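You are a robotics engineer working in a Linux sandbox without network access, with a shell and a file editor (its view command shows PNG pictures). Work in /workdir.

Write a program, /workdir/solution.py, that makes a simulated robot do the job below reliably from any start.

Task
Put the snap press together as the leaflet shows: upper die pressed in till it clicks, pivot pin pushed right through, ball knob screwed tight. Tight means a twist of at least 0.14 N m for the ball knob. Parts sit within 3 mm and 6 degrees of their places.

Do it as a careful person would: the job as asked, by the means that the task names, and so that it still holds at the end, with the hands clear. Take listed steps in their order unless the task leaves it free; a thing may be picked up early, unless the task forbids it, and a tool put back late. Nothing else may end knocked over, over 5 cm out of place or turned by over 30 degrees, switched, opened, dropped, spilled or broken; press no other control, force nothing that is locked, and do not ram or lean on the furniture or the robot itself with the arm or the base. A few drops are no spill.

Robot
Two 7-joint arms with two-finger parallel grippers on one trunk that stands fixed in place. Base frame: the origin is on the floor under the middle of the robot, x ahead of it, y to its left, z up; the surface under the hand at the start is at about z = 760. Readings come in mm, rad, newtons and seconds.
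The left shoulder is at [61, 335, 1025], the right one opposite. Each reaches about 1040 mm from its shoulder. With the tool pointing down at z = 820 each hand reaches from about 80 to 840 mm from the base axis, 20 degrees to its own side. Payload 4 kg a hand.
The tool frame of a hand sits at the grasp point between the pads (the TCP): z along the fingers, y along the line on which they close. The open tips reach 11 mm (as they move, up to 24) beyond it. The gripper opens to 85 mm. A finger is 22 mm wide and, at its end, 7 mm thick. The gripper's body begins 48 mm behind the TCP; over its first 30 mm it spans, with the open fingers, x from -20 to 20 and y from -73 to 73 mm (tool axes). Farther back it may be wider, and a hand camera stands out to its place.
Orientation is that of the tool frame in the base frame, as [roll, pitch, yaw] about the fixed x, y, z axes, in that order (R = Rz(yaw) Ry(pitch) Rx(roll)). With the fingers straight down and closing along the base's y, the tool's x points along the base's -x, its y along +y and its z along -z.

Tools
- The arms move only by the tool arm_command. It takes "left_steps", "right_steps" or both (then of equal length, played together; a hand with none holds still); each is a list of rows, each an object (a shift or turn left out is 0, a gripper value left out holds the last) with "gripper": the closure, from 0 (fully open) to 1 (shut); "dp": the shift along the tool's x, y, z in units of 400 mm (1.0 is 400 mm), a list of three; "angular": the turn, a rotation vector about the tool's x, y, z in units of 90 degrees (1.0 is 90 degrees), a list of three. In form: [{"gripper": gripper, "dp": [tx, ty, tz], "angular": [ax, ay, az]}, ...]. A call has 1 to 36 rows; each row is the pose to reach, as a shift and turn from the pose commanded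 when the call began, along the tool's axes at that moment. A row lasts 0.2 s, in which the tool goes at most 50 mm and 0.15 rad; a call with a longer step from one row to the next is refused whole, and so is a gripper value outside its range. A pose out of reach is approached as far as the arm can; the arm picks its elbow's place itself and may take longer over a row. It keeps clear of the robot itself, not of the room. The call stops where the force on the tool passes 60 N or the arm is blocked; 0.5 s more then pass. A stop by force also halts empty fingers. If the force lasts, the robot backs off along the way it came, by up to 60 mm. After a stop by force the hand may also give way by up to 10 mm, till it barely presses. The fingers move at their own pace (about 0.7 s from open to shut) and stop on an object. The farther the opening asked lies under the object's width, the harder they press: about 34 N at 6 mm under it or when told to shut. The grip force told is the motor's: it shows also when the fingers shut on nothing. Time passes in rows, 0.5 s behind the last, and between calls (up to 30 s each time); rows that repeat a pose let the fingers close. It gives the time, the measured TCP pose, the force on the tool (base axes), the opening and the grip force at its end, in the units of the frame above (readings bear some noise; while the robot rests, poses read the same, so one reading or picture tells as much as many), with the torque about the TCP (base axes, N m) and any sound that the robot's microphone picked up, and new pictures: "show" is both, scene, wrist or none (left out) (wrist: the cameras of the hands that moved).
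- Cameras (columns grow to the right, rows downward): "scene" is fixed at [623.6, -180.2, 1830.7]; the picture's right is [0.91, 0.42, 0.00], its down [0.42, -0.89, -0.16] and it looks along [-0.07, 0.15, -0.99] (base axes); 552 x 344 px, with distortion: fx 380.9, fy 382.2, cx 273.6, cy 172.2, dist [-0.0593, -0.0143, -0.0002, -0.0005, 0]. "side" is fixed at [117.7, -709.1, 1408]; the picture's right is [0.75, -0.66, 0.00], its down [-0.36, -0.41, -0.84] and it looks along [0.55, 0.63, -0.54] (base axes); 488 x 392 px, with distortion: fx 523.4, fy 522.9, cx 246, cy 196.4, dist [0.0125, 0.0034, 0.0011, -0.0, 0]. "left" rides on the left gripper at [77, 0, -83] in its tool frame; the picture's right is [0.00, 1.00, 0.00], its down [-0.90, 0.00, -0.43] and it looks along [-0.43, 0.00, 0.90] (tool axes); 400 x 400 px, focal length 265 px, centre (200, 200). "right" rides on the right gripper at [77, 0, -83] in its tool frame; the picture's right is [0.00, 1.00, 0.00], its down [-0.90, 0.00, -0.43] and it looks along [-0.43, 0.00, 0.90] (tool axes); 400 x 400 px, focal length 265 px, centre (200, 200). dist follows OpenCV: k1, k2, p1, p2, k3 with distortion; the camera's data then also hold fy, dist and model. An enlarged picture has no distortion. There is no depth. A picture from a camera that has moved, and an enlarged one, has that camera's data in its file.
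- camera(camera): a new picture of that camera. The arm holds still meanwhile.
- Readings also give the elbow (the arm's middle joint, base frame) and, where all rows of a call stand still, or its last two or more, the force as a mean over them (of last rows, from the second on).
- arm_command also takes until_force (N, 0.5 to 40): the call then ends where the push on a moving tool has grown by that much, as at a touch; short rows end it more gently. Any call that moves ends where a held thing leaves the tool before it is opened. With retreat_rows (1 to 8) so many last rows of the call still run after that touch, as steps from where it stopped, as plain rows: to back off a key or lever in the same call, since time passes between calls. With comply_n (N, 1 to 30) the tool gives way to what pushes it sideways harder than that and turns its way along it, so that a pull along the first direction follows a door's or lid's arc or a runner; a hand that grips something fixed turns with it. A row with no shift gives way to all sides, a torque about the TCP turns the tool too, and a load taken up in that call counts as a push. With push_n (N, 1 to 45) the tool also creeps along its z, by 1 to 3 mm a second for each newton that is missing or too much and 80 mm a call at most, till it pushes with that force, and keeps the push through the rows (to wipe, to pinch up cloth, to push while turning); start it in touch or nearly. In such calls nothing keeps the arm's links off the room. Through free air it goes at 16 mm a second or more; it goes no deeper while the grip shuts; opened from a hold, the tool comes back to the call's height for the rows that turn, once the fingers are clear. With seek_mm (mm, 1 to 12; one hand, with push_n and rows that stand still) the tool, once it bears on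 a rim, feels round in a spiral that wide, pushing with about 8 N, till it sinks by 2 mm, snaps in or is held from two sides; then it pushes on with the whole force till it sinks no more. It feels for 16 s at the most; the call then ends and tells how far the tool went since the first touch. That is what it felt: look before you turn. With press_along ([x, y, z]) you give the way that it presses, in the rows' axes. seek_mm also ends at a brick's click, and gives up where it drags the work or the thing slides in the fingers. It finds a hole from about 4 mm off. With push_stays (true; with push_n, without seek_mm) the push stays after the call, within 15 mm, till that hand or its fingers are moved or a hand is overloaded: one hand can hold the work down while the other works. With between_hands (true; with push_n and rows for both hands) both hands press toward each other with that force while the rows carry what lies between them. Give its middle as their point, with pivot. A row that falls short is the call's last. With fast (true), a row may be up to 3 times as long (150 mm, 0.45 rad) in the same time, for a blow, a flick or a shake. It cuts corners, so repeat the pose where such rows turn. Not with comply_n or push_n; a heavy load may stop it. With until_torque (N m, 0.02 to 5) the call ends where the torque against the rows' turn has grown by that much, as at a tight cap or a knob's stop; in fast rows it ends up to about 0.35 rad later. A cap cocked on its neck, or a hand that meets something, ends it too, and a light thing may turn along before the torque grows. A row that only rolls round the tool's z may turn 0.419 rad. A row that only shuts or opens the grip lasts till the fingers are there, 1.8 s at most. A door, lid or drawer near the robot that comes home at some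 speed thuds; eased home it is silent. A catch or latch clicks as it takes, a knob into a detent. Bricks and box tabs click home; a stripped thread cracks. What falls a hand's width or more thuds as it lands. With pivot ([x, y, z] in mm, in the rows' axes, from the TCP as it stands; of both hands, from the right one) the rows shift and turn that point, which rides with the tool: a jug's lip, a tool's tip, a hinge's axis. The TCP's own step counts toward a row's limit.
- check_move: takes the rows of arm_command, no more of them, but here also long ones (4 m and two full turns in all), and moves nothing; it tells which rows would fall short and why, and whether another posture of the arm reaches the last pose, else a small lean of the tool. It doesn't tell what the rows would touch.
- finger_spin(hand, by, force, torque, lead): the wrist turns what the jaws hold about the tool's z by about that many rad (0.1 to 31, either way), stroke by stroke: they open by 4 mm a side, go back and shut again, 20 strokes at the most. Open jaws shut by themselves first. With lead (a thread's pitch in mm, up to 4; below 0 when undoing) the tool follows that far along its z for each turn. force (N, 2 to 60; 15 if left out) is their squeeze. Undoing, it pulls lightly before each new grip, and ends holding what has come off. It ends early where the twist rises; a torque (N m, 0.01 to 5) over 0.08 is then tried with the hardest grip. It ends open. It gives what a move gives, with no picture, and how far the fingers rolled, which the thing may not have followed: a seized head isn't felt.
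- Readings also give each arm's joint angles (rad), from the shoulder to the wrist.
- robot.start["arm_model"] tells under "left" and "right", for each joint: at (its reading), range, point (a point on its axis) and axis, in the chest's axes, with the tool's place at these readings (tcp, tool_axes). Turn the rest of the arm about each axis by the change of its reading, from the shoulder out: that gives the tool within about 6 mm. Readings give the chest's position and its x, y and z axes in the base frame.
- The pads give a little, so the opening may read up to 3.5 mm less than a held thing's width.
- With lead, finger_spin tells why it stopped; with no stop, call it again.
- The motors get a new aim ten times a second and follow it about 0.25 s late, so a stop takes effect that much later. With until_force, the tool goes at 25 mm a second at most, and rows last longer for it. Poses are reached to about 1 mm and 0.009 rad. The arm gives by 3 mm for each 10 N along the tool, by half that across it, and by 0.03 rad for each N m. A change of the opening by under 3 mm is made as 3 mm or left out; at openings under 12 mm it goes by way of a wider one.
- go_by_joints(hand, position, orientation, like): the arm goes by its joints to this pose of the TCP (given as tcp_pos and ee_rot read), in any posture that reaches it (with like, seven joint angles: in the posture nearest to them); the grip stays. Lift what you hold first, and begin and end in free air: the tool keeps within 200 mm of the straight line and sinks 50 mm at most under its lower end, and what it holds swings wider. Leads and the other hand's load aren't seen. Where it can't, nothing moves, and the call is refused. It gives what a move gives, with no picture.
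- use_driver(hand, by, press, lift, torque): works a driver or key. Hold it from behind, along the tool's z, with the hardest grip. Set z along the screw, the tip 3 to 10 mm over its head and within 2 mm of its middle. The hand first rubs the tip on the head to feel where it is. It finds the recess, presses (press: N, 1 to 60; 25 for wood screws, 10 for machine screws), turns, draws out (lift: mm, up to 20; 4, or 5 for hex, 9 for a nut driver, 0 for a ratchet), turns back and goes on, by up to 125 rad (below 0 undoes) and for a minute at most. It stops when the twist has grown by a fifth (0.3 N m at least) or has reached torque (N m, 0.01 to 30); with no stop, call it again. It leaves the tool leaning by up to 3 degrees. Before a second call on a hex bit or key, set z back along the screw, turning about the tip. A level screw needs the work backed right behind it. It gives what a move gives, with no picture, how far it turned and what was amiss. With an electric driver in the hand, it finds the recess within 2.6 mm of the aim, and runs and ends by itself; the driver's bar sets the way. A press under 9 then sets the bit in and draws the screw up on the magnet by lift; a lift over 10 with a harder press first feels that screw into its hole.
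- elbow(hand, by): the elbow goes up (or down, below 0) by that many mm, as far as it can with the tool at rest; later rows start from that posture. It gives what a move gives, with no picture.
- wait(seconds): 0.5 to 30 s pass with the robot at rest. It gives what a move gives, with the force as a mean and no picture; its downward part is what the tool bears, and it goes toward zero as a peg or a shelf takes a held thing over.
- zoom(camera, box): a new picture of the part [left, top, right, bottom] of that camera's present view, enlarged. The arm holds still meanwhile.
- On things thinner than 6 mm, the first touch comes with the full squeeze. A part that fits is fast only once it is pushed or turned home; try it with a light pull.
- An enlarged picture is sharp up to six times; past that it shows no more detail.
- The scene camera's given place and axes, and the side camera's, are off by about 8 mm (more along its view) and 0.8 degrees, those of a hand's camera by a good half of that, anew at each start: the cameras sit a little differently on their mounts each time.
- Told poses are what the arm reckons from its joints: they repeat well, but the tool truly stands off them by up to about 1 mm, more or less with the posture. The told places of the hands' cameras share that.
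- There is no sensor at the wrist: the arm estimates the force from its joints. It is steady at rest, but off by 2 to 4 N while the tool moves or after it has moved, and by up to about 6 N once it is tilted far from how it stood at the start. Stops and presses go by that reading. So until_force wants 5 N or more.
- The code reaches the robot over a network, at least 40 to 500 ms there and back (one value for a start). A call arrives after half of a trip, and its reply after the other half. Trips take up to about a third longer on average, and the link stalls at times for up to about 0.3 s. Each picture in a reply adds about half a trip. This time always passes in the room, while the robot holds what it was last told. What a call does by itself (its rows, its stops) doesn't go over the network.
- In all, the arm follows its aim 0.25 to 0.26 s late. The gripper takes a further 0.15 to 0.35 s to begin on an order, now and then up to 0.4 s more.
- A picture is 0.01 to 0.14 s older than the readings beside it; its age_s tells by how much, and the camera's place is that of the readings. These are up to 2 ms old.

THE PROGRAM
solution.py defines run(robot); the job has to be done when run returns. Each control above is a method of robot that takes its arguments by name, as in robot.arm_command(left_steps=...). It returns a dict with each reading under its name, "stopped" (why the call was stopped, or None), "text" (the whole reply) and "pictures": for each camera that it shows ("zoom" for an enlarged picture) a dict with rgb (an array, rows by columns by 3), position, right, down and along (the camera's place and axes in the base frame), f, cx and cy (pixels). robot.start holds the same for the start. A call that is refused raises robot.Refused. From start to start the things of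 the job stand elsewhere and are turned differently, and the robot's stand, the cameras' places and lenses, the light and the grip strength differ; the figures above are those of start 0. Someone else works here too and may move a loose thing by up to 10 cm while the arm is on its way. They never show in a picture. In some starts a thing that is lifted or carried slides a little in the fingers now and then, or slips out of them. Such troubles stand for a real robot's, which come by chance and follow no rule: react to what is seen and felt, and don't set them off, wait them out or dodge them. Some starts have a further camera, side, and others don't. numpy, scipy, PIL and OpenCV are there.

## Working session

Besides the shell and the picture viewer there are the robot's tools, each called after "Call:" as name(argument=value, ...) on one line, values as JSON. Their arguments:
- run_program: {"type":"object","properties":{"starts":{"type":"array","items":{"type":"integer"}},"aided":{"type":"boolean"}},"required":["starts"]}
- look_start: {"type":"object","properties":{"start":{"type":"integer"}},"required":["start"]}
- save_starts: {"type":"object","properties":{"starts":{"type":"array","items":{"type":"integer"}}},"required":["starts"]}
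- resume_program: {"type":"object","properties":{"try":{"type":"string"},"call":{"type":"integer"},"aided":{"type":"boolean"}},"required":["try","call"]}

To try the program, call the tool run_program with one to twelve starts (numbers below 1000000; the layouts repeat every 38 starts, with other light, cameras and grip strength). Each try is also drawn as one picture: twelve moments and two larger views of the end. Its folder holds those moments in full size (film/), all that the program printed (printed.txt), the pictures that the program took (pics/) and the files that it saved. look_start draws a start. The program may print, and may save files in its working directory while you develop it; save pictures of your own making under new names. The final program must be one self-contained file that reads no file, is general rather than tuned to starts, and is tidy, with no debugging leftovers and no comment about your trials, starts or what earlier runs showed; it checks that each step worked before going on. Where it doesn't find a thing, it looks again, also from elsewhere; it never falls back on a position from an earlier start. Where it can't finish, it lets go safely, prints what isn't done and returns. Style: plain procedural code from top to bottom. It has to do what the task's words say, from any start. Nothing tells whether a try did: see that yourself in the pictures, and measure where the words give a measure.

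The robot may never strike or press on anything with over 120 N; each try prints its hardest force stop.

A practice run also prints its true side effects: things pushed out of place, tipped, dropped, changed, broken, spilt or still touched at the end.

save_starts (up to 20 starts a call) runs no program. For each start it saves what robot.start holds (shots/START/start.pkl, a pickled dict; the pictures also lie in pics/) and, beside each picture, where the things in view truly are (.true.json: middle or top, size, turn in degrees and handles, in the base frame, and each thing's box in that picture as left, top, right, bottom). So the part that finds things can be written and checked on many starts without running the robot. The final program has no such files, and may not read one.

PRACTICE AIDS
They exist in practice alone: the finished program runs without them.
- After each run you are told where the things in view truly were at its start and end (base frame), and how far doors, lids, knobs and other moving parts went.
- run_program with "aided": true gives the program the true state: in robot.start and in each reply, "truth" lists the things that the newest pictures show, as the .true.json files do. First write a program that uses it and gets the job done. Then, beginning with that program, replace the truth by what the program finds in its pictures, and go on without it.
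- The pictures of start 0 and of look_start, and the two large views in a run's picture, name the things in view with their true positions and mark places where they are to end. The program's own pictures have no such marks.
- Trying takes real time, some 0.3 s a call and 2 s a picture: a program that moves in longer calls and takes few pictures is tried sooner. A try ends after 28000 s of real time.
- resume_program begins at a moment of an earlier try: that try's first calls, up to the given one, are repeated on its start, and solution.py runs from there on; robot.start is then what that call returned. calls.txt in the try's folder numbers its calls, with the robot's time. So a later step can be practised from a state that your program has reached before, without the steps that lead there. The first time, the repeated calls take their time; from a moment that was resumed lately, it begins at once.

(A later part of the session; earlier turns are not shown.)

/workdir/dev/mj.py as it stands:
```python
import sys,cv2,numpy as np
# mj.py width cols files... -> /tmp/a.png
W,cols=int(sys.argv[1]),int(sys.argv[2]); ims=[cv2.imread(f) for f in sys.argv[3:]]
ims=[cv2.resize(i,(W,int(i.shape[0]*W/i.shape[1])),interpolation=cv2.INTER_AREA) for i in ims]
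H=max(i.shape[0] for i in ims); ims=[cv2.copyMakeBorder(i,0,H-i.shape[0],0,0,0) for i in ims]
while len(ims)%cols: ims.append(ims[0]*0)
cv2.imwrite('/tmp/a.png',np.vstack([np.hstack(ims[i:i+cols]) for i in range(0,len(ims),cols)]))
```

```bash
cd /workdir/dev; cat p4_plan.py
```

```text
# ---------------------------------------------------------------- grips and plans

SPARE = 8.5                # how much wider than a part the jaws are opened
BACK = shift(z=-55)        # from a grip to where the hand comes from and goes to
RAM_HEAD = 33.0            # the width of the ram's head
HANDOVER = 6.0             # cost of passing a part to the other hand
RELAY = 16.0               # cost of laying a part down and taking it anew
UNGUARDED = 8.0            # cost of turning the knob with no finger on the pin


def slanted(slope, low, width):
    """The tool pose that has the z axis between its pads, with their lowest corner at low."""
    rise = 11 * np.cos(np.radians(slope)) + 6.5 * np.sin(np.radians(slope))
    return shift(z=low + rise) @ turn("y", 90 + slope) @ turn("z", 180) @ shift(z=6.5 - tip(width))


def grips(width, zone, slopes, low, base=LEVEL, sides=(0,), cost=0.0):
    """Ways to hold a part where it has this width. Two hands can hold different zones at once."""
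    return [{"pose": base @ turn("z", side) @ slanted(slope, low, width) @ turn("z", flip), "width": width, "zone": zone,
             "cost": cost + 0.2 * rank} for rank, slope in enumerate(slopes) for side in sides for flip in (0, 180)]


def pinches(width, zone, z, slopes, depth=4.5):
    """Makeshift grips for a part that lies awkwardly: the fingertips reach only depth past its axis, at z."""
    return [grip for slope in slopes for grip in grips(width, zone, (0,), -11, shift(z=z) @ turn("y", slope) @ shift(x=depth - 6.5), cost=6)]


def endways(low, high):
    """Makeshift grips on both ends, for a part that has rolled against something."""
    return grips(high - low, "ends", (0,), -11, shift(z=(low + high) / 2) @ turn("x", 90) @ shift(x=-1), cost=7)


GRIPS = {
    "lower die": grips(23.8, "body", (28, 36, 20, 44, 0, 60, 90), 16.5) + grips(9.4, "shank", (0,), -10, cost=1)
    + pinches(23.8, "body", 23, (-90, -55, -20, 15)) + endways(0, 31),
    "spring": grips(31.2, "top", (90, 70, 50, 30), 13) + grips(31.2, "top", (0,), 5, cost=1) + endways(0, 32),
    "ram": grips(15.8, "shank", (30, 20, 10, 0), 45) + grips(RAM_HEAD, "head", (90, 60, 30, 0), 80.5, sides=(0, 30, 60), cost=1)
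    + grips(RAM_HEAD, "head", (60, 30), 85, cost=6) + pinches(15.8, "end", 18, (-90, -60, -30, 0, 30)),
    "upper die": grips(22, "body", (8, 15, 0), -9) + grips(8, "stem", (90, 80), 17)
    + pinches(22, "body", 7, range(-90, 91, 30)) + endways(0, 24.5),
    "lever": [grip for x, cost in ((-95, 0), (-46, 1)) for grip in
              grips(11.6, x, (90, 70, 50), -4, shift(x=x), (0, 180), cost)
              + [grip for roll in (90, -90) for grip in grips(21.5, x, (90, 70), -3.5, shift(x=x) @ turn("x", roll), (0, 180), 1)]],
    "pin": grips(17.9, "head", (0, 30, 60, 90), 1.5) + grips(7.7, "shaft", (0,), -40, cost=1)
    + pinches(17.9, "head", 6, range(-60, 61, 30)) + pinches(7.7, "shaft", -29, range(-90, 31, 30), 3.5) + endways(-38, 12),
    "knob": [grip for slope in (90, 75, 60, 45, 30) for grip in grips(35.6, slope, (slope,), 8.5, cost=(90 - slope) / 90)]
    + [grip for slope in range(-90, 91, 20) for grip in pinches(35.6, slope, 19, (slope,), 7)] + endways(0, 36.8),
}
# Deep grips for turning the knob, which would creep off the fingertips when they slip.
WRENCHES = [{**grip, "cost": (90 - slope) / 90} for slope in (90, 75, 60, 45, 30) for grip in pinches(35.6, slope, 19, (slope,), 13)]
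# No grip: the upper die stands loose on the edges of level fingers, with the hand's camera above them.
LEDGE = {"pose": slanted(0, -22, 8) @ shift(z=5), "width": 8, "cost": 0}
TURNS = {name: np.array([turn("z", angle) for angle in range(0, 360, {"lever": 360, "ram": 90, "lower die": 4}.get(name, 15))]) for name in SEATS}

# For each part: the way it goes in, in the frame's axes, and how far before its seat it is held
# to be measured, is just clear of the rim, is surely past the rim, and is let go.
WAYS = {"lower die": ((0, 0, -1), 20, 17, 10.5, 0), "spring": ((0, 0, -1), 10, 6.5, 0.5, 0), "ram": ((0, 0, -1), 86, 49, 41, 37),
        "upper die": ((0, 0, 1), 15, 11.5, 4.5, 1.5), "lever": ((0, 0, -1), 31, 28, 21.5, 0), "pin": ((0, 1, 0), 44, 40, 32, 0),
        "knob": ((0, 0, -1), 18, 14.5, 8.5, 7.5)}
LIFTS = {"lower die": 19, "ram": 25, "lever": 20, "knob": 18}
# How far from its place a part may be measured and still count as put in.
LIMITS = {"lower die": 3, "spring": 3.3, "ram": 5, "upper die": 4, "lever": 1.5, "pin": 20, "knob": 11}


def before_seat(name, distance):
    """The part's pose so far before its seat."""
    seat = fitted["lever"] @ inv(SEATS["lever"]) @ SEATS[name] if name == "knob" and "lever" in fitted else SEATS[name]
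    return things["frame"] @ shift(*-np.multiply(WAYS[name][0], distance)) @ seat


def over_seat(name, pose):
    """Whether the part stands in the press, at its seat or somewhat above or below it."""
    return norm((pose - before_seat(name, 0))[:3, 3] * (1, 1, 0.5)) < 30


def lift_of(name, pose):
    """How far the part has to rise to be free of what it stands in."""
    if over_seat(name, pose) and WAYS[name][0][2] < 0:
        return max(12, (before_seat(name, WAYS[name][1]) - pose)[2, 3])
    return LIFTS.get(name, 12)


def jaw_states(name, grip, at_seat=False):
    """The tool's balls with open jaws, with shut ones, and with the part between them."""
    shut = hand_balls(grip["width"])
    return hand_balls(parted(name, grip["width"], at_seat)), shut, np.r_[shut, part_balls(name, inv(grip["pose"]))]


def parted(name, width, at_seat):
    """The opening that lets a part go. At its seat the ram drops, and its head has to pass between the fingers."""
    return (RAM_HEAD if name == "ram" and at_seat else width) + SPARE


def present_grip(hand):
    return {"pose": inv(held[hand][1]), "width": held[hand][2], "cost": 0}


def rated(hand, grip, steps, obstacles, heavy=False, other_angles=None):
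    """The paths in steps, given as (poses, balls), as plans: (cost, poses, first posture)."""
    paths = np.stack([poses for poses, _ in steps], 1)
    others = robot_balls(hand, arms[OTHER[hand]]["parked"] if other_angles is None else other_angles)
    costs, angles = rate_paths(hand, paths, [balls for _, balls in steps], obstacles, 0.5, others, heavy)
    return list(zip(costs + grip["cost"], paths, angles))


def easiest(plans):
    return min(plans, key=lambda plan: plan[0])


def plan_pick(hand, name, pose, grip):
    """In along the fingers to the grip (the third pose), up out of its holder, and on upward or backward."""
    wide, shut, loaded = jaw_states(name, grip)
    at = np.tile(pose @ TURNS[name] @ grip["pose"], (2, 1, 1))
    lifted, upward = raised(at, lift_of(name, pose)), (np.arange(len(at)) < len(at) / 2)[:, None, None]
    steps = [(at @ BACK, wide), (at @ shift(z=-25), wide), (at, np.r_[wide, shut]), (lifted, shut)]
    steps += [(np.where(upward, raised(lifted, way), lifted @ shift(z=-way)), loaded) for way in (20, 40, 60)]
    return easiest(rated(hand, grip, steps, scene([name])))


def plan_seat(hand, name, grip):
    """In along the fingers to where the part is measured (the third pose), on to its seat, and back along the fingers."""
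    wide, shut, loaded = jaw_states(name, grip, at_seat=True)
    _, wait, clear, _, end = WAYS[name]
    ready, entering, seated = (before_seat(name, distance) @ TURNS[name] @ grip["pose"] for distance in (wait, (clear + end) / 2, end))
    steps = [(ready @ BACK, loaded), (ready @ shift(z=-25), shut), (ready, shut), (entering, shut),
             (seated, np.r_[wide, shut]), (seated @ BACK, wide)]
    cost, path, angles = easiest(rated(hand, grip, steps, scene([name]), heavy=name == "upper die"))
    return (np.inf if name == "ram" and grip["width"] > 20 else cost), path, angles


def plan_ledge():
    """With level fingers from beside the press (the first pose) in under the ram, and up; as (cost, path, posture, hand).

    The other hand must be able to stand the upper die on them there.
    """
    name, balls, plans = "upper die", hand_balls(LEDGE["width"]), []
    under, seated = (before_seat(name, distance) @ TURNS["lower die"] @ LEDGE["pose"] for distance in (7.5, 0))
    for hand, (up, aside, back) in itertools.product(HANDS, ((0, 0, 80), (25, 0, 70), (10, 65, 45), (10, -65, 45))):
        steps = [(poses, balls) for poses in (under @ shift(up, aside, -back), under @ shift(z=-40), under, seated)]
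        cost, path, angles = easiest(rated(hand, LEDGE, steps, scene([name]), heavy=True))
        if np.isfinite(cost):
            cost += min(plan_perch(hand, angles, OTHER[hand], name, grip)[0] for grip in GRIPS[name])
        plans.append((cost, path, angles, hand))
    return easiest(plans)


def plan_perch(low, low_angles, hand, name, grip):
    """Down with the part to over the low hand's level fingers (the third pose), onto them, and back along the fingers."""
    if hand == low:
        return np.inf, None, None
    wide, _, loaded = jaw_states(name, grip)
    at = forward(arms[low], low_angles)[0][0] @ inv(LEDGE["pose"]) @ TURNS[name] @ grip["pose"]
    steps = [(raised(at, height), loaded) for height in (60, 45, 30)] + [(at, wide), (at @ BACK, wide)]
    return easiest(rated(hand, grip, steps, scene([name]), other_angles=low_angles))


def plan_lift(hand, grip):
    """In along the fingers to the head of the seated ram (the second pose), and a little up with it."""
    wide, shut, _ = jaw_states("ram", grip)
    at = before_seat("ram", 0) @ TURNS["ram"] @ grip["pose"]
    steps = [(at @ BACK, wide), (at, np.r_[wide, shut]), (raised(at, 8), shut)]
    return easiest(rated(hand, grip, steps, scene(["ram"]), other_angles=posture(OTHER[hand])))


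def plan_strokes(hand, grip, other_angles):
    """In along the fingers to the knob on its stud (the second pose), and a quarter turn round with it.

    Jaws that shut across the lever are best: they bring it back to the middle at each stroke.
    """
    wide = jaw_states("knob", grip)[0]
    arc = [shift(*before_seat("knob", 3)[:3, 3]) @ TURNS["knob"] @ turn("z", -angle) @ grip["pose"] for angle in (0, 30, 60, 90)]
    plans = rated(hand, grip, [(poses, wide) for poses in (arc[0] @ BACK, *arc)], scene(["knob"]), other_angles=other_angles)
    return easiest((cost + 1.5 * abs(path[1, :3, 1] @ things["frame"][:3, 0]), path, angles) for cost, path, angles in plans)


def plan_touch(hand, spots, others, heavy=False):
    """Down along a spot's z with shut fingertips till they are at the spot (the second pose)."""
    tips = [shift(x=(11 * np.sin(np.radians(slope)) - 6.5 * np.cos(np.radians(slope))) * (slope < 90)) @ slanted(slope, 0, 0) @ turn("z", flip)
            for slope in (90, 70, 50, 35, 20) for flip in (0, 180)]
    tips = np.array([turn("z", side) @ pose for pose in tips for side in range(0, 360, 15)])
    paths = np.concatenate([np.stack([spot @ shift(z=40) @ tips, spot @ tips], 1) for spot in spots])
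    costs, angles = rate_paths(hand, paths, [hand_balls(0)] * 2, scene(), 1.5, others, heavy)
    return easiest(zip(costs, paths, angles))


def plan_poke(hand, out):
    """Shut fingertips to just before the head of the pin, which stands out so far."""
    return plan_touch(hand, [before_seat("pin", out + 3) @ shift(z=12)], robot_balls(hand, arms[OTHER[hand]]["parked"]))


def plan_turning():
    """The easiest way to turn the knob, as (cost, path, posture, hand, grip, guard).

    The guard is a plan for the other hand to keep the loose pin from working out, or None if it can't get there.
    """
    plans = []
    for hand in HANDS:
        other, poke = OTHER[hand], plan_poke(OTHER[hand], 0)
        choices = [(UNGUARDED, None, arms[other]["parked"])]
        if np.isfinite(poke[0]):
            choices.append((poke[0] / 2, poke, exact_postures(other, poke[1][1], poke[2])[0]))
        for (extra, guard, other_angles), grip in itertools.product(choices, WRENCHES):
            cost, path, angles = plan_strokes(hand, grip, other_angles)
            plans.append((cost + extra, path, angles, hand, grip, guard))
    return easiest(plans)


def free_spots(count):
    """Random points on the table, among the places where the things stood."""
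    return chance.dirichlet(np.full(len(link["places"]), 0.4), count) @ link["places"]


def plan_rest(hand, onward=None):
    """Down to a free spot with the held part lying as it can rest (the second pose), and back along the fingers.

    Given the onward costs, the spot is one where the part is easily taken again.
    """
    name, carried, _ = held[hand]
    grip = present_grip(hand)
    wide, _, loaded = jaw_states(name, grip)
    tilts = [rest[0] @ twirl for rest in LOOKS[name][1] for twirl in TURNS[name][::max(1, len(TURNS[name]) // 12)]]
    rests = np.array([laid(name, tilt, 0.5) @ grip["pose"] for tilt in tilts])
    drops = np.maximum(0, TABLE + 3 - (placed(rests, wide[:, :3])[..., 2] - wide[:, 3]).min(1))
    rests = [raised(rest, drop) for rest, drop in zip(rests, drops) if drop < drops.min() + 5]
    at = np.array([shift(*spot) @ turn("z", chance.uniform(0, 360)) @ rests[chance.integers(len(rests))] for spot in free_spots(2000)])
    lifted = {other: raised(pose, 100) for other, pose in scene().items()}
    gaps = room_gap(placed(raised(at, 100), loaded[:, :3]), loaded[:, 3], lifted)
    at = at[gaps >= min(25, np.quantile(gaps, 0.97))]
    plans = rated(hand, grip, [(raised(at, 50), loaded), (at, wide), (at @ BACK, wide)], scene())
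    best = easiest(plans)
    if onward:
        plans = [(cost + min([plan[0] for plan in plan_fetch(name, path[1] @ carried, onward, np.inf)] + [99]), path, angles)
                 for cost, path, angles in sorted(plans, key=lambda plan: plan[0])[:10] if cost < best[0] + 3]
    return easiest(plans or [best])


def onward_costs(name, plan_end):
    """For each hand and grip, what it costs to get the part from there to where plan_end takes it."""
    costs = {hand: np.array([plan_end(hand, name, grip)[0] for grip in GRIPS[name]]) for hand in HANDS}
    passing = np.array([[HANDOVER + a["cost"] if a["zone"] != b["zone"] else np.inf for b in GRIPS[name]] for a in GRIPS[name]])
    for hand in HANDS * 2:
        costs[hand] = np.minimum(costs[hand], (passing + costs[OTHER[hand]]).min(1))
    return costs


def plan_fetch(name, pose, onward, relay):
    """The ways to pick the part up, best first, as (cost, hand, grip, path, posture); relay is the cost by way of the table."""
    plans = []
    for hand in HANDS:
        for grip, rest in zip(GRIPS[name], np.minimum(onward[hand], relay)):
            if np.isfinite(rest):
                cost, path, angles = plan_pick(hand, name, pose, grip)
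                plans.append((cost + rest, hand, grip, path, angles))
    return sorted((plan for plan in plans if np.isfinite(plan[0])), key=lambda plan: plan[0])


def plan_takes(name, giving, width, onward, budget):
    """Grips, as (cost, grip, pose), in which the other hand can take the part from this one."""
    def swept(pose, wide):
        return np.vstack([np.c_[placed(pose @ shift(z=-back), balls[:, :3]), balls[:, 3]]
                          for balls, back in ((hand_balls(wide), 0), (hand_balls(wide + SPARE), 0), (hand_balls(wide + SPARE), 20))])

    giver, takes = swept(giving, width), []
    for grip, cost in zip(GRIPS[name], onward):
        if cost + HANDOVER < budget:
            poses, taker = TURNS[name] @ grip["pose"], swept(LEVEL, grip["width"])
            gaps = ball_gap(placed(poses, taker[:, :3]), taker[:, 3], giver, 8)
            takes += [(cost + (8 - gap) / 4, grip, pose) for gap, pose in zip(gaps, poses) if gap > 0.8]
    return sorted(takes, key=lambda take: take[0])


def plan_meeting(hand, onward, budget):
    """Where the hands can meet low over the table, if that leads on for less than the budget.

    Gives the giver's pose and posture, and the taker's grip, its pose in the part's axes and its posture; or None.
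    """
    name, carried, width = held[hand]
    other, giving = OTHER[hand], inv(carried)
    takes = plan_takes(name, giving, width, onward[other], budget)
    if not takes:
        return None
    count = 5000
    parts = np.tile(LEVEL, (count, 1, 1))
    parts[:, :3, :3] = Rotation.from_quat(chance.normal(0, 1, (count, 4))).as_matrix()
    parts[:, :3, 3] = np.c_[free_spots(count), TABLE + 40 + 240 * chance.random(count) ** 2]
    parts = parts @ shift(*-middle_of(name, LEVEL))
    picks = (chance.random(count) ** 2 * len(takes)).astype(int)
    gives, grabs = parts @ giving, parts @ np.array([takes[k][2] for k in picks])
    good = np.flatnonzero((gives[:, 2, 2] < 0.3) & (grabs[:, 2, 2] < 0.3))
    give_cost, give_angles = rate_paths(hand, np.stack([gives, gives @ BACK], 1)[good], [tool_balls(hand)] * 2, scene(), 18,
                                        robot_balls(hand, arms[other]["parked"]))
    grab_paths = np.stack([grabs @ BACK, grabs], 1)[good]
    cost = give_cost + rate_paths(other, grab_paths, [hand_balls(40)] * 2, scene(), 18, robot_balls(other, arms[hand]["parked"]))[0]
    cost += [takes[k][0] for k in picks[good]] + (parts[good, 2, 3] - TABLE) / 60
    for k in np.argsort(cost)[:30]:
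        angles, strain = best_postures(other, grab_paths[k:k + 1], scene(), robot_balls(other, give_angles[k]))
        if np.isfinite(cost[k] + strain[0]):
            return gives[good[k]], give_angles[k], *takes[picks[good[k]]][1:], angles[0]
    return None
```

```bash
cd /workdir/dev; cat p2_arm.py
```

```text
# ---------------------------------------------------------------- the robot's body

CAMERA = shift(77, 0, -83) @ turn("y", -25.45) @ turn("z", 90)
SWIVELS = np.radians([-40, -20, 0, 15, 30, 45, 60, 72, 84, 92, 98, 104])    # of the elbow, outward from upright


def tip(width):
    """How far the fingertips reach beyond the TCP at this opening."""
    return np.sqrt(57 ** 2 - (width / 2 - 5.5) ** 2) - 33


def hand_balls(width):
    """The gripper as balls (x, y, z, radius) in the tool's axes."""
    y, z = width / 2, tip(width)
    knuckle, elbow = np.array([0, y + 23, z - 50]), np.array([0, 56 + width / 11, -66 - width / 4])
    finger = [(grid((-7.5, -2.5, 2.5, 7.5), y + 3.5, z - np.arange(3.5, 36, 5)), 3.5),
              (grid(0, y + 6.7, z - np.arange(11, 40, 6)), 7),
              (grid((-7, 7), y + np.array([7, 15, 23]), z - 46), 7.5),
              (np.linspace(knuckle, elbow, 4)[1:], 14)]
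    finger += [(np.linspace((x, y + 7, z - 62), (x, 14, -76), 3), 8) for x in (-11.5, 11.5)]
    body = [(grid(0, (-22, 0, 22), (-69, -88)), 22), (circle(27, -112, 8), 14),
            (grid(0, 0, np.arange(-130, -260, -30)), 42), (grid(-42, (-5, 5), (-95, -112)), 17),
            (grid(82, (-4, 4), -99), 23), (grid(55, 0, -115), 12), (grid(60, (-30, 0, 30), -150), 25)]
    parts = finger + [(points * (1, -1, 1), radius) for points, radius in finger] + body
    return np.vstack([np.c_[points, np.full(len(points), radius)] for points, radius in parts])


def part_balls(name, pose):
    """A part as small balls along the edges of its solids' boxes."""
    balls = []
    for piece in SHAPES[name]["solids"]:
        low, high = piece["low"], piece["high"]
        radius = min(high - low) / 2
        axes = [np.linspace(a + radius, b - radius, 1 + int((b - a - 1.5 * radius) // radius)) for a, b in zip(low, high)]
        centres = placed(pose, grid(*axes))
        balls.append(np.c_[centres, np.full(len(centres), radius * 1.2)])
    return np.vstack(balls)


def load_arm(model, chest):
    arm = {"at": np.array(model["at"]), "range": np.array(model["range"]), "axis": unit(np.array(model["axis"])),
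           "point": np.array(model["point"]) + chest, "tool": shift(*(np.array(model["tcp"]) + chest))}
    arm["tool"][:3, :3] = Rotation.from_matrix(np.array(model["tool_axes"]).T).as_matrix()
    tool, points, axes = (value[0] for value in forward(arm, np.zeros(7)))
    arm.update(shoulder=points[1], lengths=np.diff(np.r_[points[[1, 3, 5], 2], tool[2, 3]]),
               signs=axes.sum(1).round(), upright=tool[:3, :3])
    return arm


def forward(arm, angles):
    """Tool poses, and points and axes of the joints, for a stack of postures."""
    angles = np.atleast_2d(angles)
    pose = np.tile(np.eye(4), (len(angles), 1, 1))
    points, axes = [], []
    for point, axis, change in zip(arm["point"], arm["axis"], (angles - arm["at"]).T):
        points.append(pose[:, :3, :3] @ point + pose[:, :3, 3])
        axes.append(pose[:, :3, :3] @ axis)
        pose[:, :3, :3] = pose[:, :3, :3] @ Rotation.from_rotvec(change[:, None] * axis).as_matrix()
        pose[:, :3, 3] = points[-1] - pose[:, :3, :3] @ point
    return pose @ arm["tool"], np.stack(points, 1), np.stack(axes, 1)


def exact_postures(hand, poses, angles):
    """The postures next to the given ones that put the tool at the poses."""
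    arm = arms[hand]
    for _ in range(12):
        tools, points, axes = forward(arm, angles)
        errors = np.c_[(poses[..., :3, 3] - tools[:, :3, 3]) / 300, rotation_of(poses @ inv(tools))]
        rates = np.concatenate([np.cross(axes, tools[:, None, :3, 3] - points) / 300, axes], 2)
        steps = (rates @ np.linalg.solve(rates.swapaxes(1, 2) @ rates + 1e-3 * np.eye(6), errors[..., None]))[..., 0]
        angles = np.clip(angles + steps / np.maximum(1, 2 * abs(steps).max(1, keepdims=True)), *(arm["range"] + (0.04, -0.04)).T)
    return angles


def ball_joint(rotation):
    """Both ways to make a rotation from turns about z, y and z."""
    first = np.arctan2(rotation[..., 1, 2], rotation[..., 0, 2])
    second = np.arccos(np.clip(rotation[..., 2, 2], -1, 1))
    third = np.arctan2(rotation[..., 2, 1], -rotation[..., 2, 0])
    other = [first - np.copysign(np.pi, first), -second, third - np.copysign(np.pi, third)]
    return np.stack([first, second, third], -1), np.stack(other, -1)


def all_postures(hand, poses):
    """For each pose: angles [..., swivel, branch, 7], elbows, wrist, and whether it is in reach."""
    arm = arms[hand]
    upper, fore, last = arm["lengths"]
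    wrist = (poses[..., :3, 3] - last * poses[..., :3, 2])[..., None, :]
    span = norm(wrist - arm["shoulder"], axis=-1, keepdims=True)
    along = (wrist - arm["shoulder"]) / span
    sideways = unit(np.cross(UP, along))
    out = np.cos(SWIVELS)[:, None] * np.cross(along, sideways) + SIDE[hand] * np.sin(SWIVELS)[:, None] * sideways
    cosine = np.clip((upper ** 2 + span ** 2 - fore ** 2) / (2 * upper * span), -0.9999, 0.9999)
    u = cosine * along + np.sqrt(1 - cosine ** 2) * out
    elbow = arm["shoulder"] + upper * u
    v = unit(wrist - elbow)
    hinge = np.cross(out, along)
    shoulders = ball_joint(np.stack([np.cross(hinge, u), hinge, u], -1))
    wrists = ball_joint(np.stack([np.cross(hinge, v), hinge, v], -2) @ (poses[..., None, :3, :3] @ arm["upright"].T))
    bend = np.radians(degrees_between(u, v))[..., None]
    angles = np.stack([np.concatenate([s, bend, w], -1) for s in shoulders for w in wrists], -2)
    return angles * arm["signs"], elbow, wrist, span[..., 0, 0] < upper + fore - 6


def arm_balls(hand, elbow, wrist):
    """Upper arm and forearm as balls, with some room to spare."""
    shoulder = arms[hand]["shoulder"]
    centres = [shoulder + (elbow - shoulder) * t for t in (0.4, 0.55, 0.7, 0.85)]
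    centres += [elbow + (wrist - elbow) * t for t in (0, 0.2, 0.4, 0.6, 0.8, 1)]
    return np.stack(centres, -2), np.array([62.0] * 5 + [56.0] * 5)


def tool_balls(hand):
    """The gripper as it is now, with what it holds."""
    balls = hand_balls(opening(hand))
    return np.r_[balls, part_balls(*held[hand][:2])] if hand in held else balls


def body_balls(hand, angles, balls):
    tools, points, _ = forward(arms[hand], angles)
    centres, radii = arm_balls(hand, points[:, 3], points[:, 5])
    return np.concatenate([centres, placed(tools, balls[:, :3])], 1), np.r_[radii, balls[:, 3]]


def room_gap(centres, radii, obstacles, far=40.0):
    """The least gap between each set of balls and the table or the obstacles."""
    points = centres.reshape(-1, 3)
    radii = np.broadcast_to(radii, centres.shape[:-1]).ravel()
    gaps = np.minimum(points[:, 2] - TABLE - radii, far)
    for name, pose in obstacles.items():
        box = corners(name, pose)
        near = np.flatnonzero(points[:, 2] - radii - far < box[:, 2].max())
        near = near[np.maximum(box.min(0) - points[near], points[near] - box.max(0)).max(1) < radii[near] + far]
        local = placed(inv(pose), points[near])
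        for piece in SHAPES[name]["solids"] if len(near) else ():
            close = np.maximum(piece["low"] - local, local - piece["high"]).max(1) - radii[near] < gaps[near]
            index = near[close]
            depth = (local[close] @ piece["normals"].T - piece["reach"]).max(1)
            gaps[index] = np.minimum(gaps[index], depth - radii[index])
    return gaps.reshape(centres.shape[:-1]).min(-1)


def ball_gap(centres, radii, others, far=40.0):
    """The least gap between each set of balls and some other balls (x, y, z, radius)."""
    points = centres.reshape(-1, 3)
    radii = np.broadcast_to(radii, centres.shape[:-1]).ravel()
    gaps = np.full(len(points), far)
    for group in (others[others[:, 3] < 12], others[others[:, 3] >= 12]):
        if len(group):
            low, high = (group[:, :3] - group[:, 3:]).min(0), (group[:, :3] + group[:, 3:]).max(0)
            near = np.flatnonzero(np.maximum(low - points, points - high).max(1) < radii + far)
            gaps[near] = np.minimum(gaps[near], (cdist(points[near], group[:, :3]) - group[:, 3]).min(1) - radii[near])
    return gaps.reshape(centres.shape[:-1]).min(-1)


def robot_balls(hand, other_angles=None):
    """What this hand's arm must keep clear of: the trunk's post, both arms' feet and the other arm."""
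    feet = [np.c_[grid(*arms[side]["shoulder"][:2], np.arange(780, 1050, 60)), np.full(5, 58)] for side in HANDS]
    post = np.c_[grid(0, 0, np.arange(780, 1700, 50)), np.full(19, 55)]
    other = OTHER[hand]
    centres, radii = body_balls(other, posture(other) if other_angles is None else other_angles, tool_balls(other))
    return np.vstack(feet + [post, np.c_[centres[0], radii]])


def wrist_share(poses, elbow, wrist):
    """The largest share of an upright load's moment that a motor of the wrist has to bear."""
    tool_z, forearm = poses[..., None, :3, 2], unit(wrist - elbow)
    axes = np.stack([forearm, unit(np.cross(forearm, tool_z))])
    return abs((axes * np.cross(tool_z, UP)).sum(-1)).max(0)


def best_postures(hand, paths, obstacles, others, heavy=False):
    """For each path of tool poses, its easiest first posture and that one's strain (inf if there is none)."""
    angles, elbow, wrist, in_reach = all_postures(hand, paths)
    low, high = arms[hand]["range"].T
    margin = np.minimum(angles - low, high - angles).min(-1)
    centres, radii = arm_balls(hand, elbow, wrist)
    gap = np.minimum(room_gap(centres, radii, obstacles), ball_gap(centres, radii, others))[..., None]
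    strain = (np.maximum(0, 0.5 - margin) * 4 + np.maximum(0, 0.6 - abs(angles[..., 5])) * 4
              + np.maximum(0, 0.75 - angles[..., 3]) * 4 + np.maximum(0, 30 - gap) / 30
              + 0.3 * abs(SWIVELS - 0.3)[:, None] + 0.3 * (angles[..., 1] < 0))
    if heavy:
        strain[:, -2:] += 100 * np.maximum(0, wrist_share(paths, elbow, wrist) - 0.5)[:, -2:, :, None]
    else:
        strain[..., SWIVELS > np.pi / 2, :] = np.inf
    strain[(margin < 0.12) | (gap < 0) | ~in_reach[..., None, None]] = np.inf
    jumps = abs(np.diff(angles, axis=1)).max(-1).max(1, initial=0)
    strain = np.where(jumps < 1.2, strain.max(1) + 0.5 * jumps, np.inf).reshape(len(paths), -1)
    first = angles[:, 0].reshape(len(paths), -1, 7)
    pick = (strain + 0.06 * abs(first - posture(hand)).sum(-1)).argmin(1)
    rows = np.arange(len(paths))
    return first[rows, pick], strain[rows, pick]


# ---------------------------------------------------------------- readings and moves

def call(control, **arguments):
    """Use a control of the robot; note its readings and sounds, and whether a hand has lost its part."""
    reply = getattr(link["robot"], control)(**arguments)
    link.update({key: value for key, value in reply.items() if key.startswith(HANDS)})
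    link["heard"] += "".join(line for line in reply["text"].splitlines() if line.startswith("heard"))
    for hand, (name, carried, width) in list(held.items()):
        if opening(hand) < max(width - 5, 3):
            del held[hand]
            things[name] = shift(*middle_of(name, tool(hand) @ carried)[:2]) @ laid(name, LEVEL)
            raise Setback(f"the {name} slipped out of the fingers")
    return reply


def tool(hand):
    pose = shift(*link[hand + "_tcp_pos"])
    pose[:3, :3] = Rotation.from_euler("xyz", link[hand + "_ee_rot"]).as_matrix()
    return pose


def posture(hand):
    return np.array(link[hand + "_joint angles"])


def opening(hand):
    return link[hand + "_opening"]


def force(hand):
    return np.array(link[hand + "_ft_force"])


def torque(hand):
    return np.array(link[hand + "_wrist_torque"])


def row(change):
    return {"dp": list(change[:3, 3] / 400), "angular": list(rotation_of(change) * 2 / np.pi)}


def jaws(width):
    return {"gripper": float(np.clip(1 - width / 85, 0, 1))}


def follow(hand, changes, **options):
    """Move the tool through poses given in its own axes, one in each row."""
    return call("arm_command", **{hand + "_steps": [row(change) for change in changes]}, **options)


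def glide(hand, goal, step, **options):
    """Move the tool straight to the goal, by about step mm a row."""
    change = inv(tool(hand)) @ goal
    way, angle = change[:3, 3], rotation_of(change)
    count = int(np.clip(np.ceil(max(norm(way) / step, norm(angle) / min(0.09, step / 100))), 1, 36))
    return follow(hand, [shift(*way * t) @ spin(angle * t) for t in np.arange(1, count + 1) / count], **options)


def short_of(hand, goal):
    return norm(tool(hand)[:3, 3] - goal[:3, 3])


def settle(hand, goal, within=2.0):
    """Move straight to the goal through free air, and correct till the tool is there."""
    for _ in range(5):
        if glide(hand, goal, 10)["stopped"]:
            raise Setback(f"the {hand} arm was stopped on its way")
        if short_of(hand, goal) < within and norm(rotation_of(inv(goal) @ tool(hand))) < within / 50:
            return
    if short_of(hand, goal) > within + 3:
        raise Setback(f"the {hand} arm fell short")


def ease(hand, goal, step, limit=8):
    """Move straight to the goal till something resists; gives how far short of it the tool is."""
    for _ in range(4):
        before = short_of(hand, goal)
        if not glide(hand, goal, step, until_force=limit)["stopped"] or not 1.5 < short_of(hand, goal) < before - 3:
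            break
    return short_of(hand, goal)


def set_jaws(hand, width):
    call("arm_command", **{hand + "_steps": [jaws(width)] * 2})
    return opening(hand)


def fall_risk(hand, angles, goal):
    """How badly the held part would fare if it fell from these postures: from high up, askew, or near the table's edge."""
    name, carried, _ = held[hand]
    poses = forward(arms[hand], np.vstack([angles, goal]))[0] @ carried
    height = placed(poses, corners(name, LEVEL))[..., 2].min(1) - TABLE
    borders = ConvexHull(link["places"]).equations
    outside = np.maximum(0, (poses[:, :2, 3] @ borders[:, :2].T + borders[:, 2]).max(1))
    return (height / 40 + outside / 25 + degrees_between(poses[:, 2, :3], poses[-1, 2, :3]) / 50)[:-1]


def low_postures(hand, start, goal, count=70):
    """Postures between start and goal that have the held part just over the table, as upright as it is at the goal."""
    carried, balls = held[hand][1], tool_balls(hand)
    shares = chance.uniform(-0.15, 1.15, (count, 1)).clip(0, 1)
    angles = start + shares * (goal - start)
    first, last = forward(arms[hand], [start, goal])[0] @ carried
    parts = forward(arms[hand], angles)[0] @ carried
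    ups = parts[:, :3, :3] @ last[2, :3]
    righting = unit(np.cross(ups, UP) + 1e-9) * np.radians(degrees_between(ups, np.array(UP)))[:, None]
    parts[:, :3, :3] = Rotation.from_rotvec(righting).as_matrix() @ parts[:, :3, :3]
    parts[:, :3, 3] = first[:3, 3] + shares * (last - first)[:3, 3] + chance.normal(0, 55, (count, 3))
    tools = parts @ inv(carried)
    tools[:, 2, 3] += TABLE + 28 + chance.exponential(25, count) - (placed(tools, balls[:, :3])[..., 2] - balls[:, 3]).min(1)
    return exact_postures(hand, tools, angles)


def find_way(hand, start, goal, obstacles):
    """Postures from start to goal between which the arm can swing freely, or None. A part is carried low."""
    balls, others = tool_balls(hand), robot_balls(hand)

    def gaps(angles):
        centres, radii = body_balls(hand, angles, balls)
        return np.minimum(room_gap(centres, radii, obstacles), ball_gap(centres, radii, others))

    ends = np.array([start, goal])
    end_gaps = gaps(ends)

    def free(angles):
        away = abs(angles[:, None] - ends).max(-1)
        return gaps(angles) >= np.minimum(24, (end_gaps - 2 + 40 * away).min(1))

    retreats = [raised(pose, up) @ shift(z=-back) for pose in forward(arms[hand], ends)[0]
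                for up, back in ((25, 0), (70, 0), (0, 70), (160, 30), (280, 0))]
    nodes = np.vstack([exact_postures(hand, np.array(retreats), np.repeat(ends, 5, 0)),
                       start + chance.random((70, 1)) * (goal - start) + chance.normal(0, 0.45, (70, 7)),
                       low_postures(hand, start, goal) if hand in held else ends[:0]])
    nodes = np.clip(nodes, *(arms[hand]["range"] + (0.1, -0.1)).T)
    nodes = np.r_[ends, nodes[free(nodes)]]
    weights = (1.5, 1.5, 1, 1, 0.6, 0.6, 0.3)
    lengths = cdist(nodes * weights, nodes * weights) + 0.1
    if hand in held:
        risks = fall_risk(hand, ((nodes + nodes[:, None]) / 2).reshape(-1, 7), goal).reshape(lengths.shape)
        lengths *= 1 + np.maximum(0, (4 * risks + risks.diagonal() + risks.diagonal()[:, None]) / 6)
    cleared = set()
    for _ in range(1500):
        before = dijkstra(lengths, indices=1, return_predecessors=True)[1]
        if before[0] < 0:
            break
        way = [0]
        while way[-1] != 1:
            way.append(before[way[-1]])
        for a, b in zip(way, way[1:]):
            if (a, b) not in cleared:
                line = np.linspace(nodes[a], nodes[b], 3 + int(norm((nodes[a] - nodes[b]) * weights) / 0.04))
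                if not (free(line[2::5]).all() and free(line).all()):
                    lengths[a, b] = lengths[b, a] = 0
                    break
                cleared.add((a, b))
        else:
            return nodes[way]
    return None


def short_swings(hand, start, goal):
    """Ends of swings so short that the tool's way in each is nearly straight, and slow if it holds a part."""
    middle = (start + goal) / 2
    a, b, c = forward(arms[hand], [start, middle, goal])[0][:, :3, 3]
    if norm(b - (a + c) / 2) < 18 and abs(goal - start).max() < 1.6 and (hand not in held or norm(c - a) < 70):
        return [goal]
    return short_swings(hand, start, middle) + short_swings(hand, middle, goal)


def swing(hand, pose, angles):
    """Go by the joints to a pose; gives whether the arm was stopped."""
    return call("go_by_joints", hand=hand, position=list(pose[:3, 3]), like=list(angles),
                orientation=list(Rotation.from_matrix(pose[:3, :3]).as_euler("xyz")))["stopped"]


def travel(hand, pose, angles):
    """Bring the tool to a pose in free air, in the given posture, round all that is in the way."""
    goal = exact_postures(hand, pose, angles)[0]
    for _ in range(4):
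        way = find_way(hand, posture(hand), goal, scene())
        if way is None:
            continue
        stops = [stop for a, b in zip(way, way[1:]) for stop in short_swings(hand, a, b)]
        poses = list(forward(arms[hand], stops)[0][:-1]) + [pose]
        try:
            for there, stop in zip(poses, stops):
                before = tool(hand), posture(hand)
                if swing(hand, there, stop):
                    swing(hand, *before)
                    raise Setback(f"the {hand} arm met something")
            return True
        except link["robot"].Refused:
            continue
    return False


def rate_paths(hand, paths, bodies, obstacles, least, others, heavy=False):
    """Cost (inf if it can't be done) and first posture for each path of tool poses; bodies has the tool's balls at each pose.

    After setbacks the costs are blurred, so that a plan that failed isn't all that is tried.
    """
    cost, angles = np.full(len(paths), np.inf), np.zeros((len(paths), 7))
    good = np.flatnonzero(all_postures(hand, paths)[3].all(1))
    gap = np.full(len(paths), np.inf)
    for k, balls in enumerate(bodies):
        centres = placed(paths[good, k], balls[:, :3])
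        gap[good] = np.minimum(gap[good], room_gap(centres, balls[:, 3], obstacles, least + 6))
        gap[good] = np.minimum(gap[good], ball_gap(centres, balls[:, 3], others, least + 6))
        good = good[gap[good] > least]
    if len(good):
        angles[good], strain = best_postures(hand, paths[good], obstacles, others, heavy)
        cost[good] = strain + np.maximum(0, least + 5 - gap[good]) / 3 + chance.exponential(link["doubt"], len(good))
        cost[good] += 0.2 * abs(angles[good] - posture(hand)).sum(1) * (hand in held)
    return cost, angles


def go_to_best(hand, poses, extra):
    """Travel to the easiest of these poses and open the jaws, if empty, out of the camera's way; gives whether it got to one."""
    balls = tool_balls(hand) if hand in held else hand_balls(85)
    cost, angles = rate_paths(hand, poses[:, None], [balls], scene(), 18, robot_balls(hand))
    cost = cost + extra + 0.1 * abs(angles - posture(hand)).sum(1)
    there = any(travel(hand, poses[best], angles[best]) for best in np.argsort(cost)[:3] if np.isfinite(cost[best]))
    if there and hand not in held and opening(hand) < 80:
        set_jaws(hand, 85)
    return there


def wake(robot):
    link.update(robot.start, robot=robot, heard="", doubt=0, stiff=0)
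    for hand in HANDS:
        arms[hand] = load_arm(robot.start["arm_model"][hand], np.array(robot.start["chest position"]))
    eyes.update({camera: np.eye(4) for camera in robot.start["pictures"]})
```

```bash
cd /workdir/runs/047_start21; python3 ../../dev/mj.py 1500 1 v26_m_lever.jpg v27_m_lever.jpg v29_m_pin.jpg
```

```text
(no output)
```

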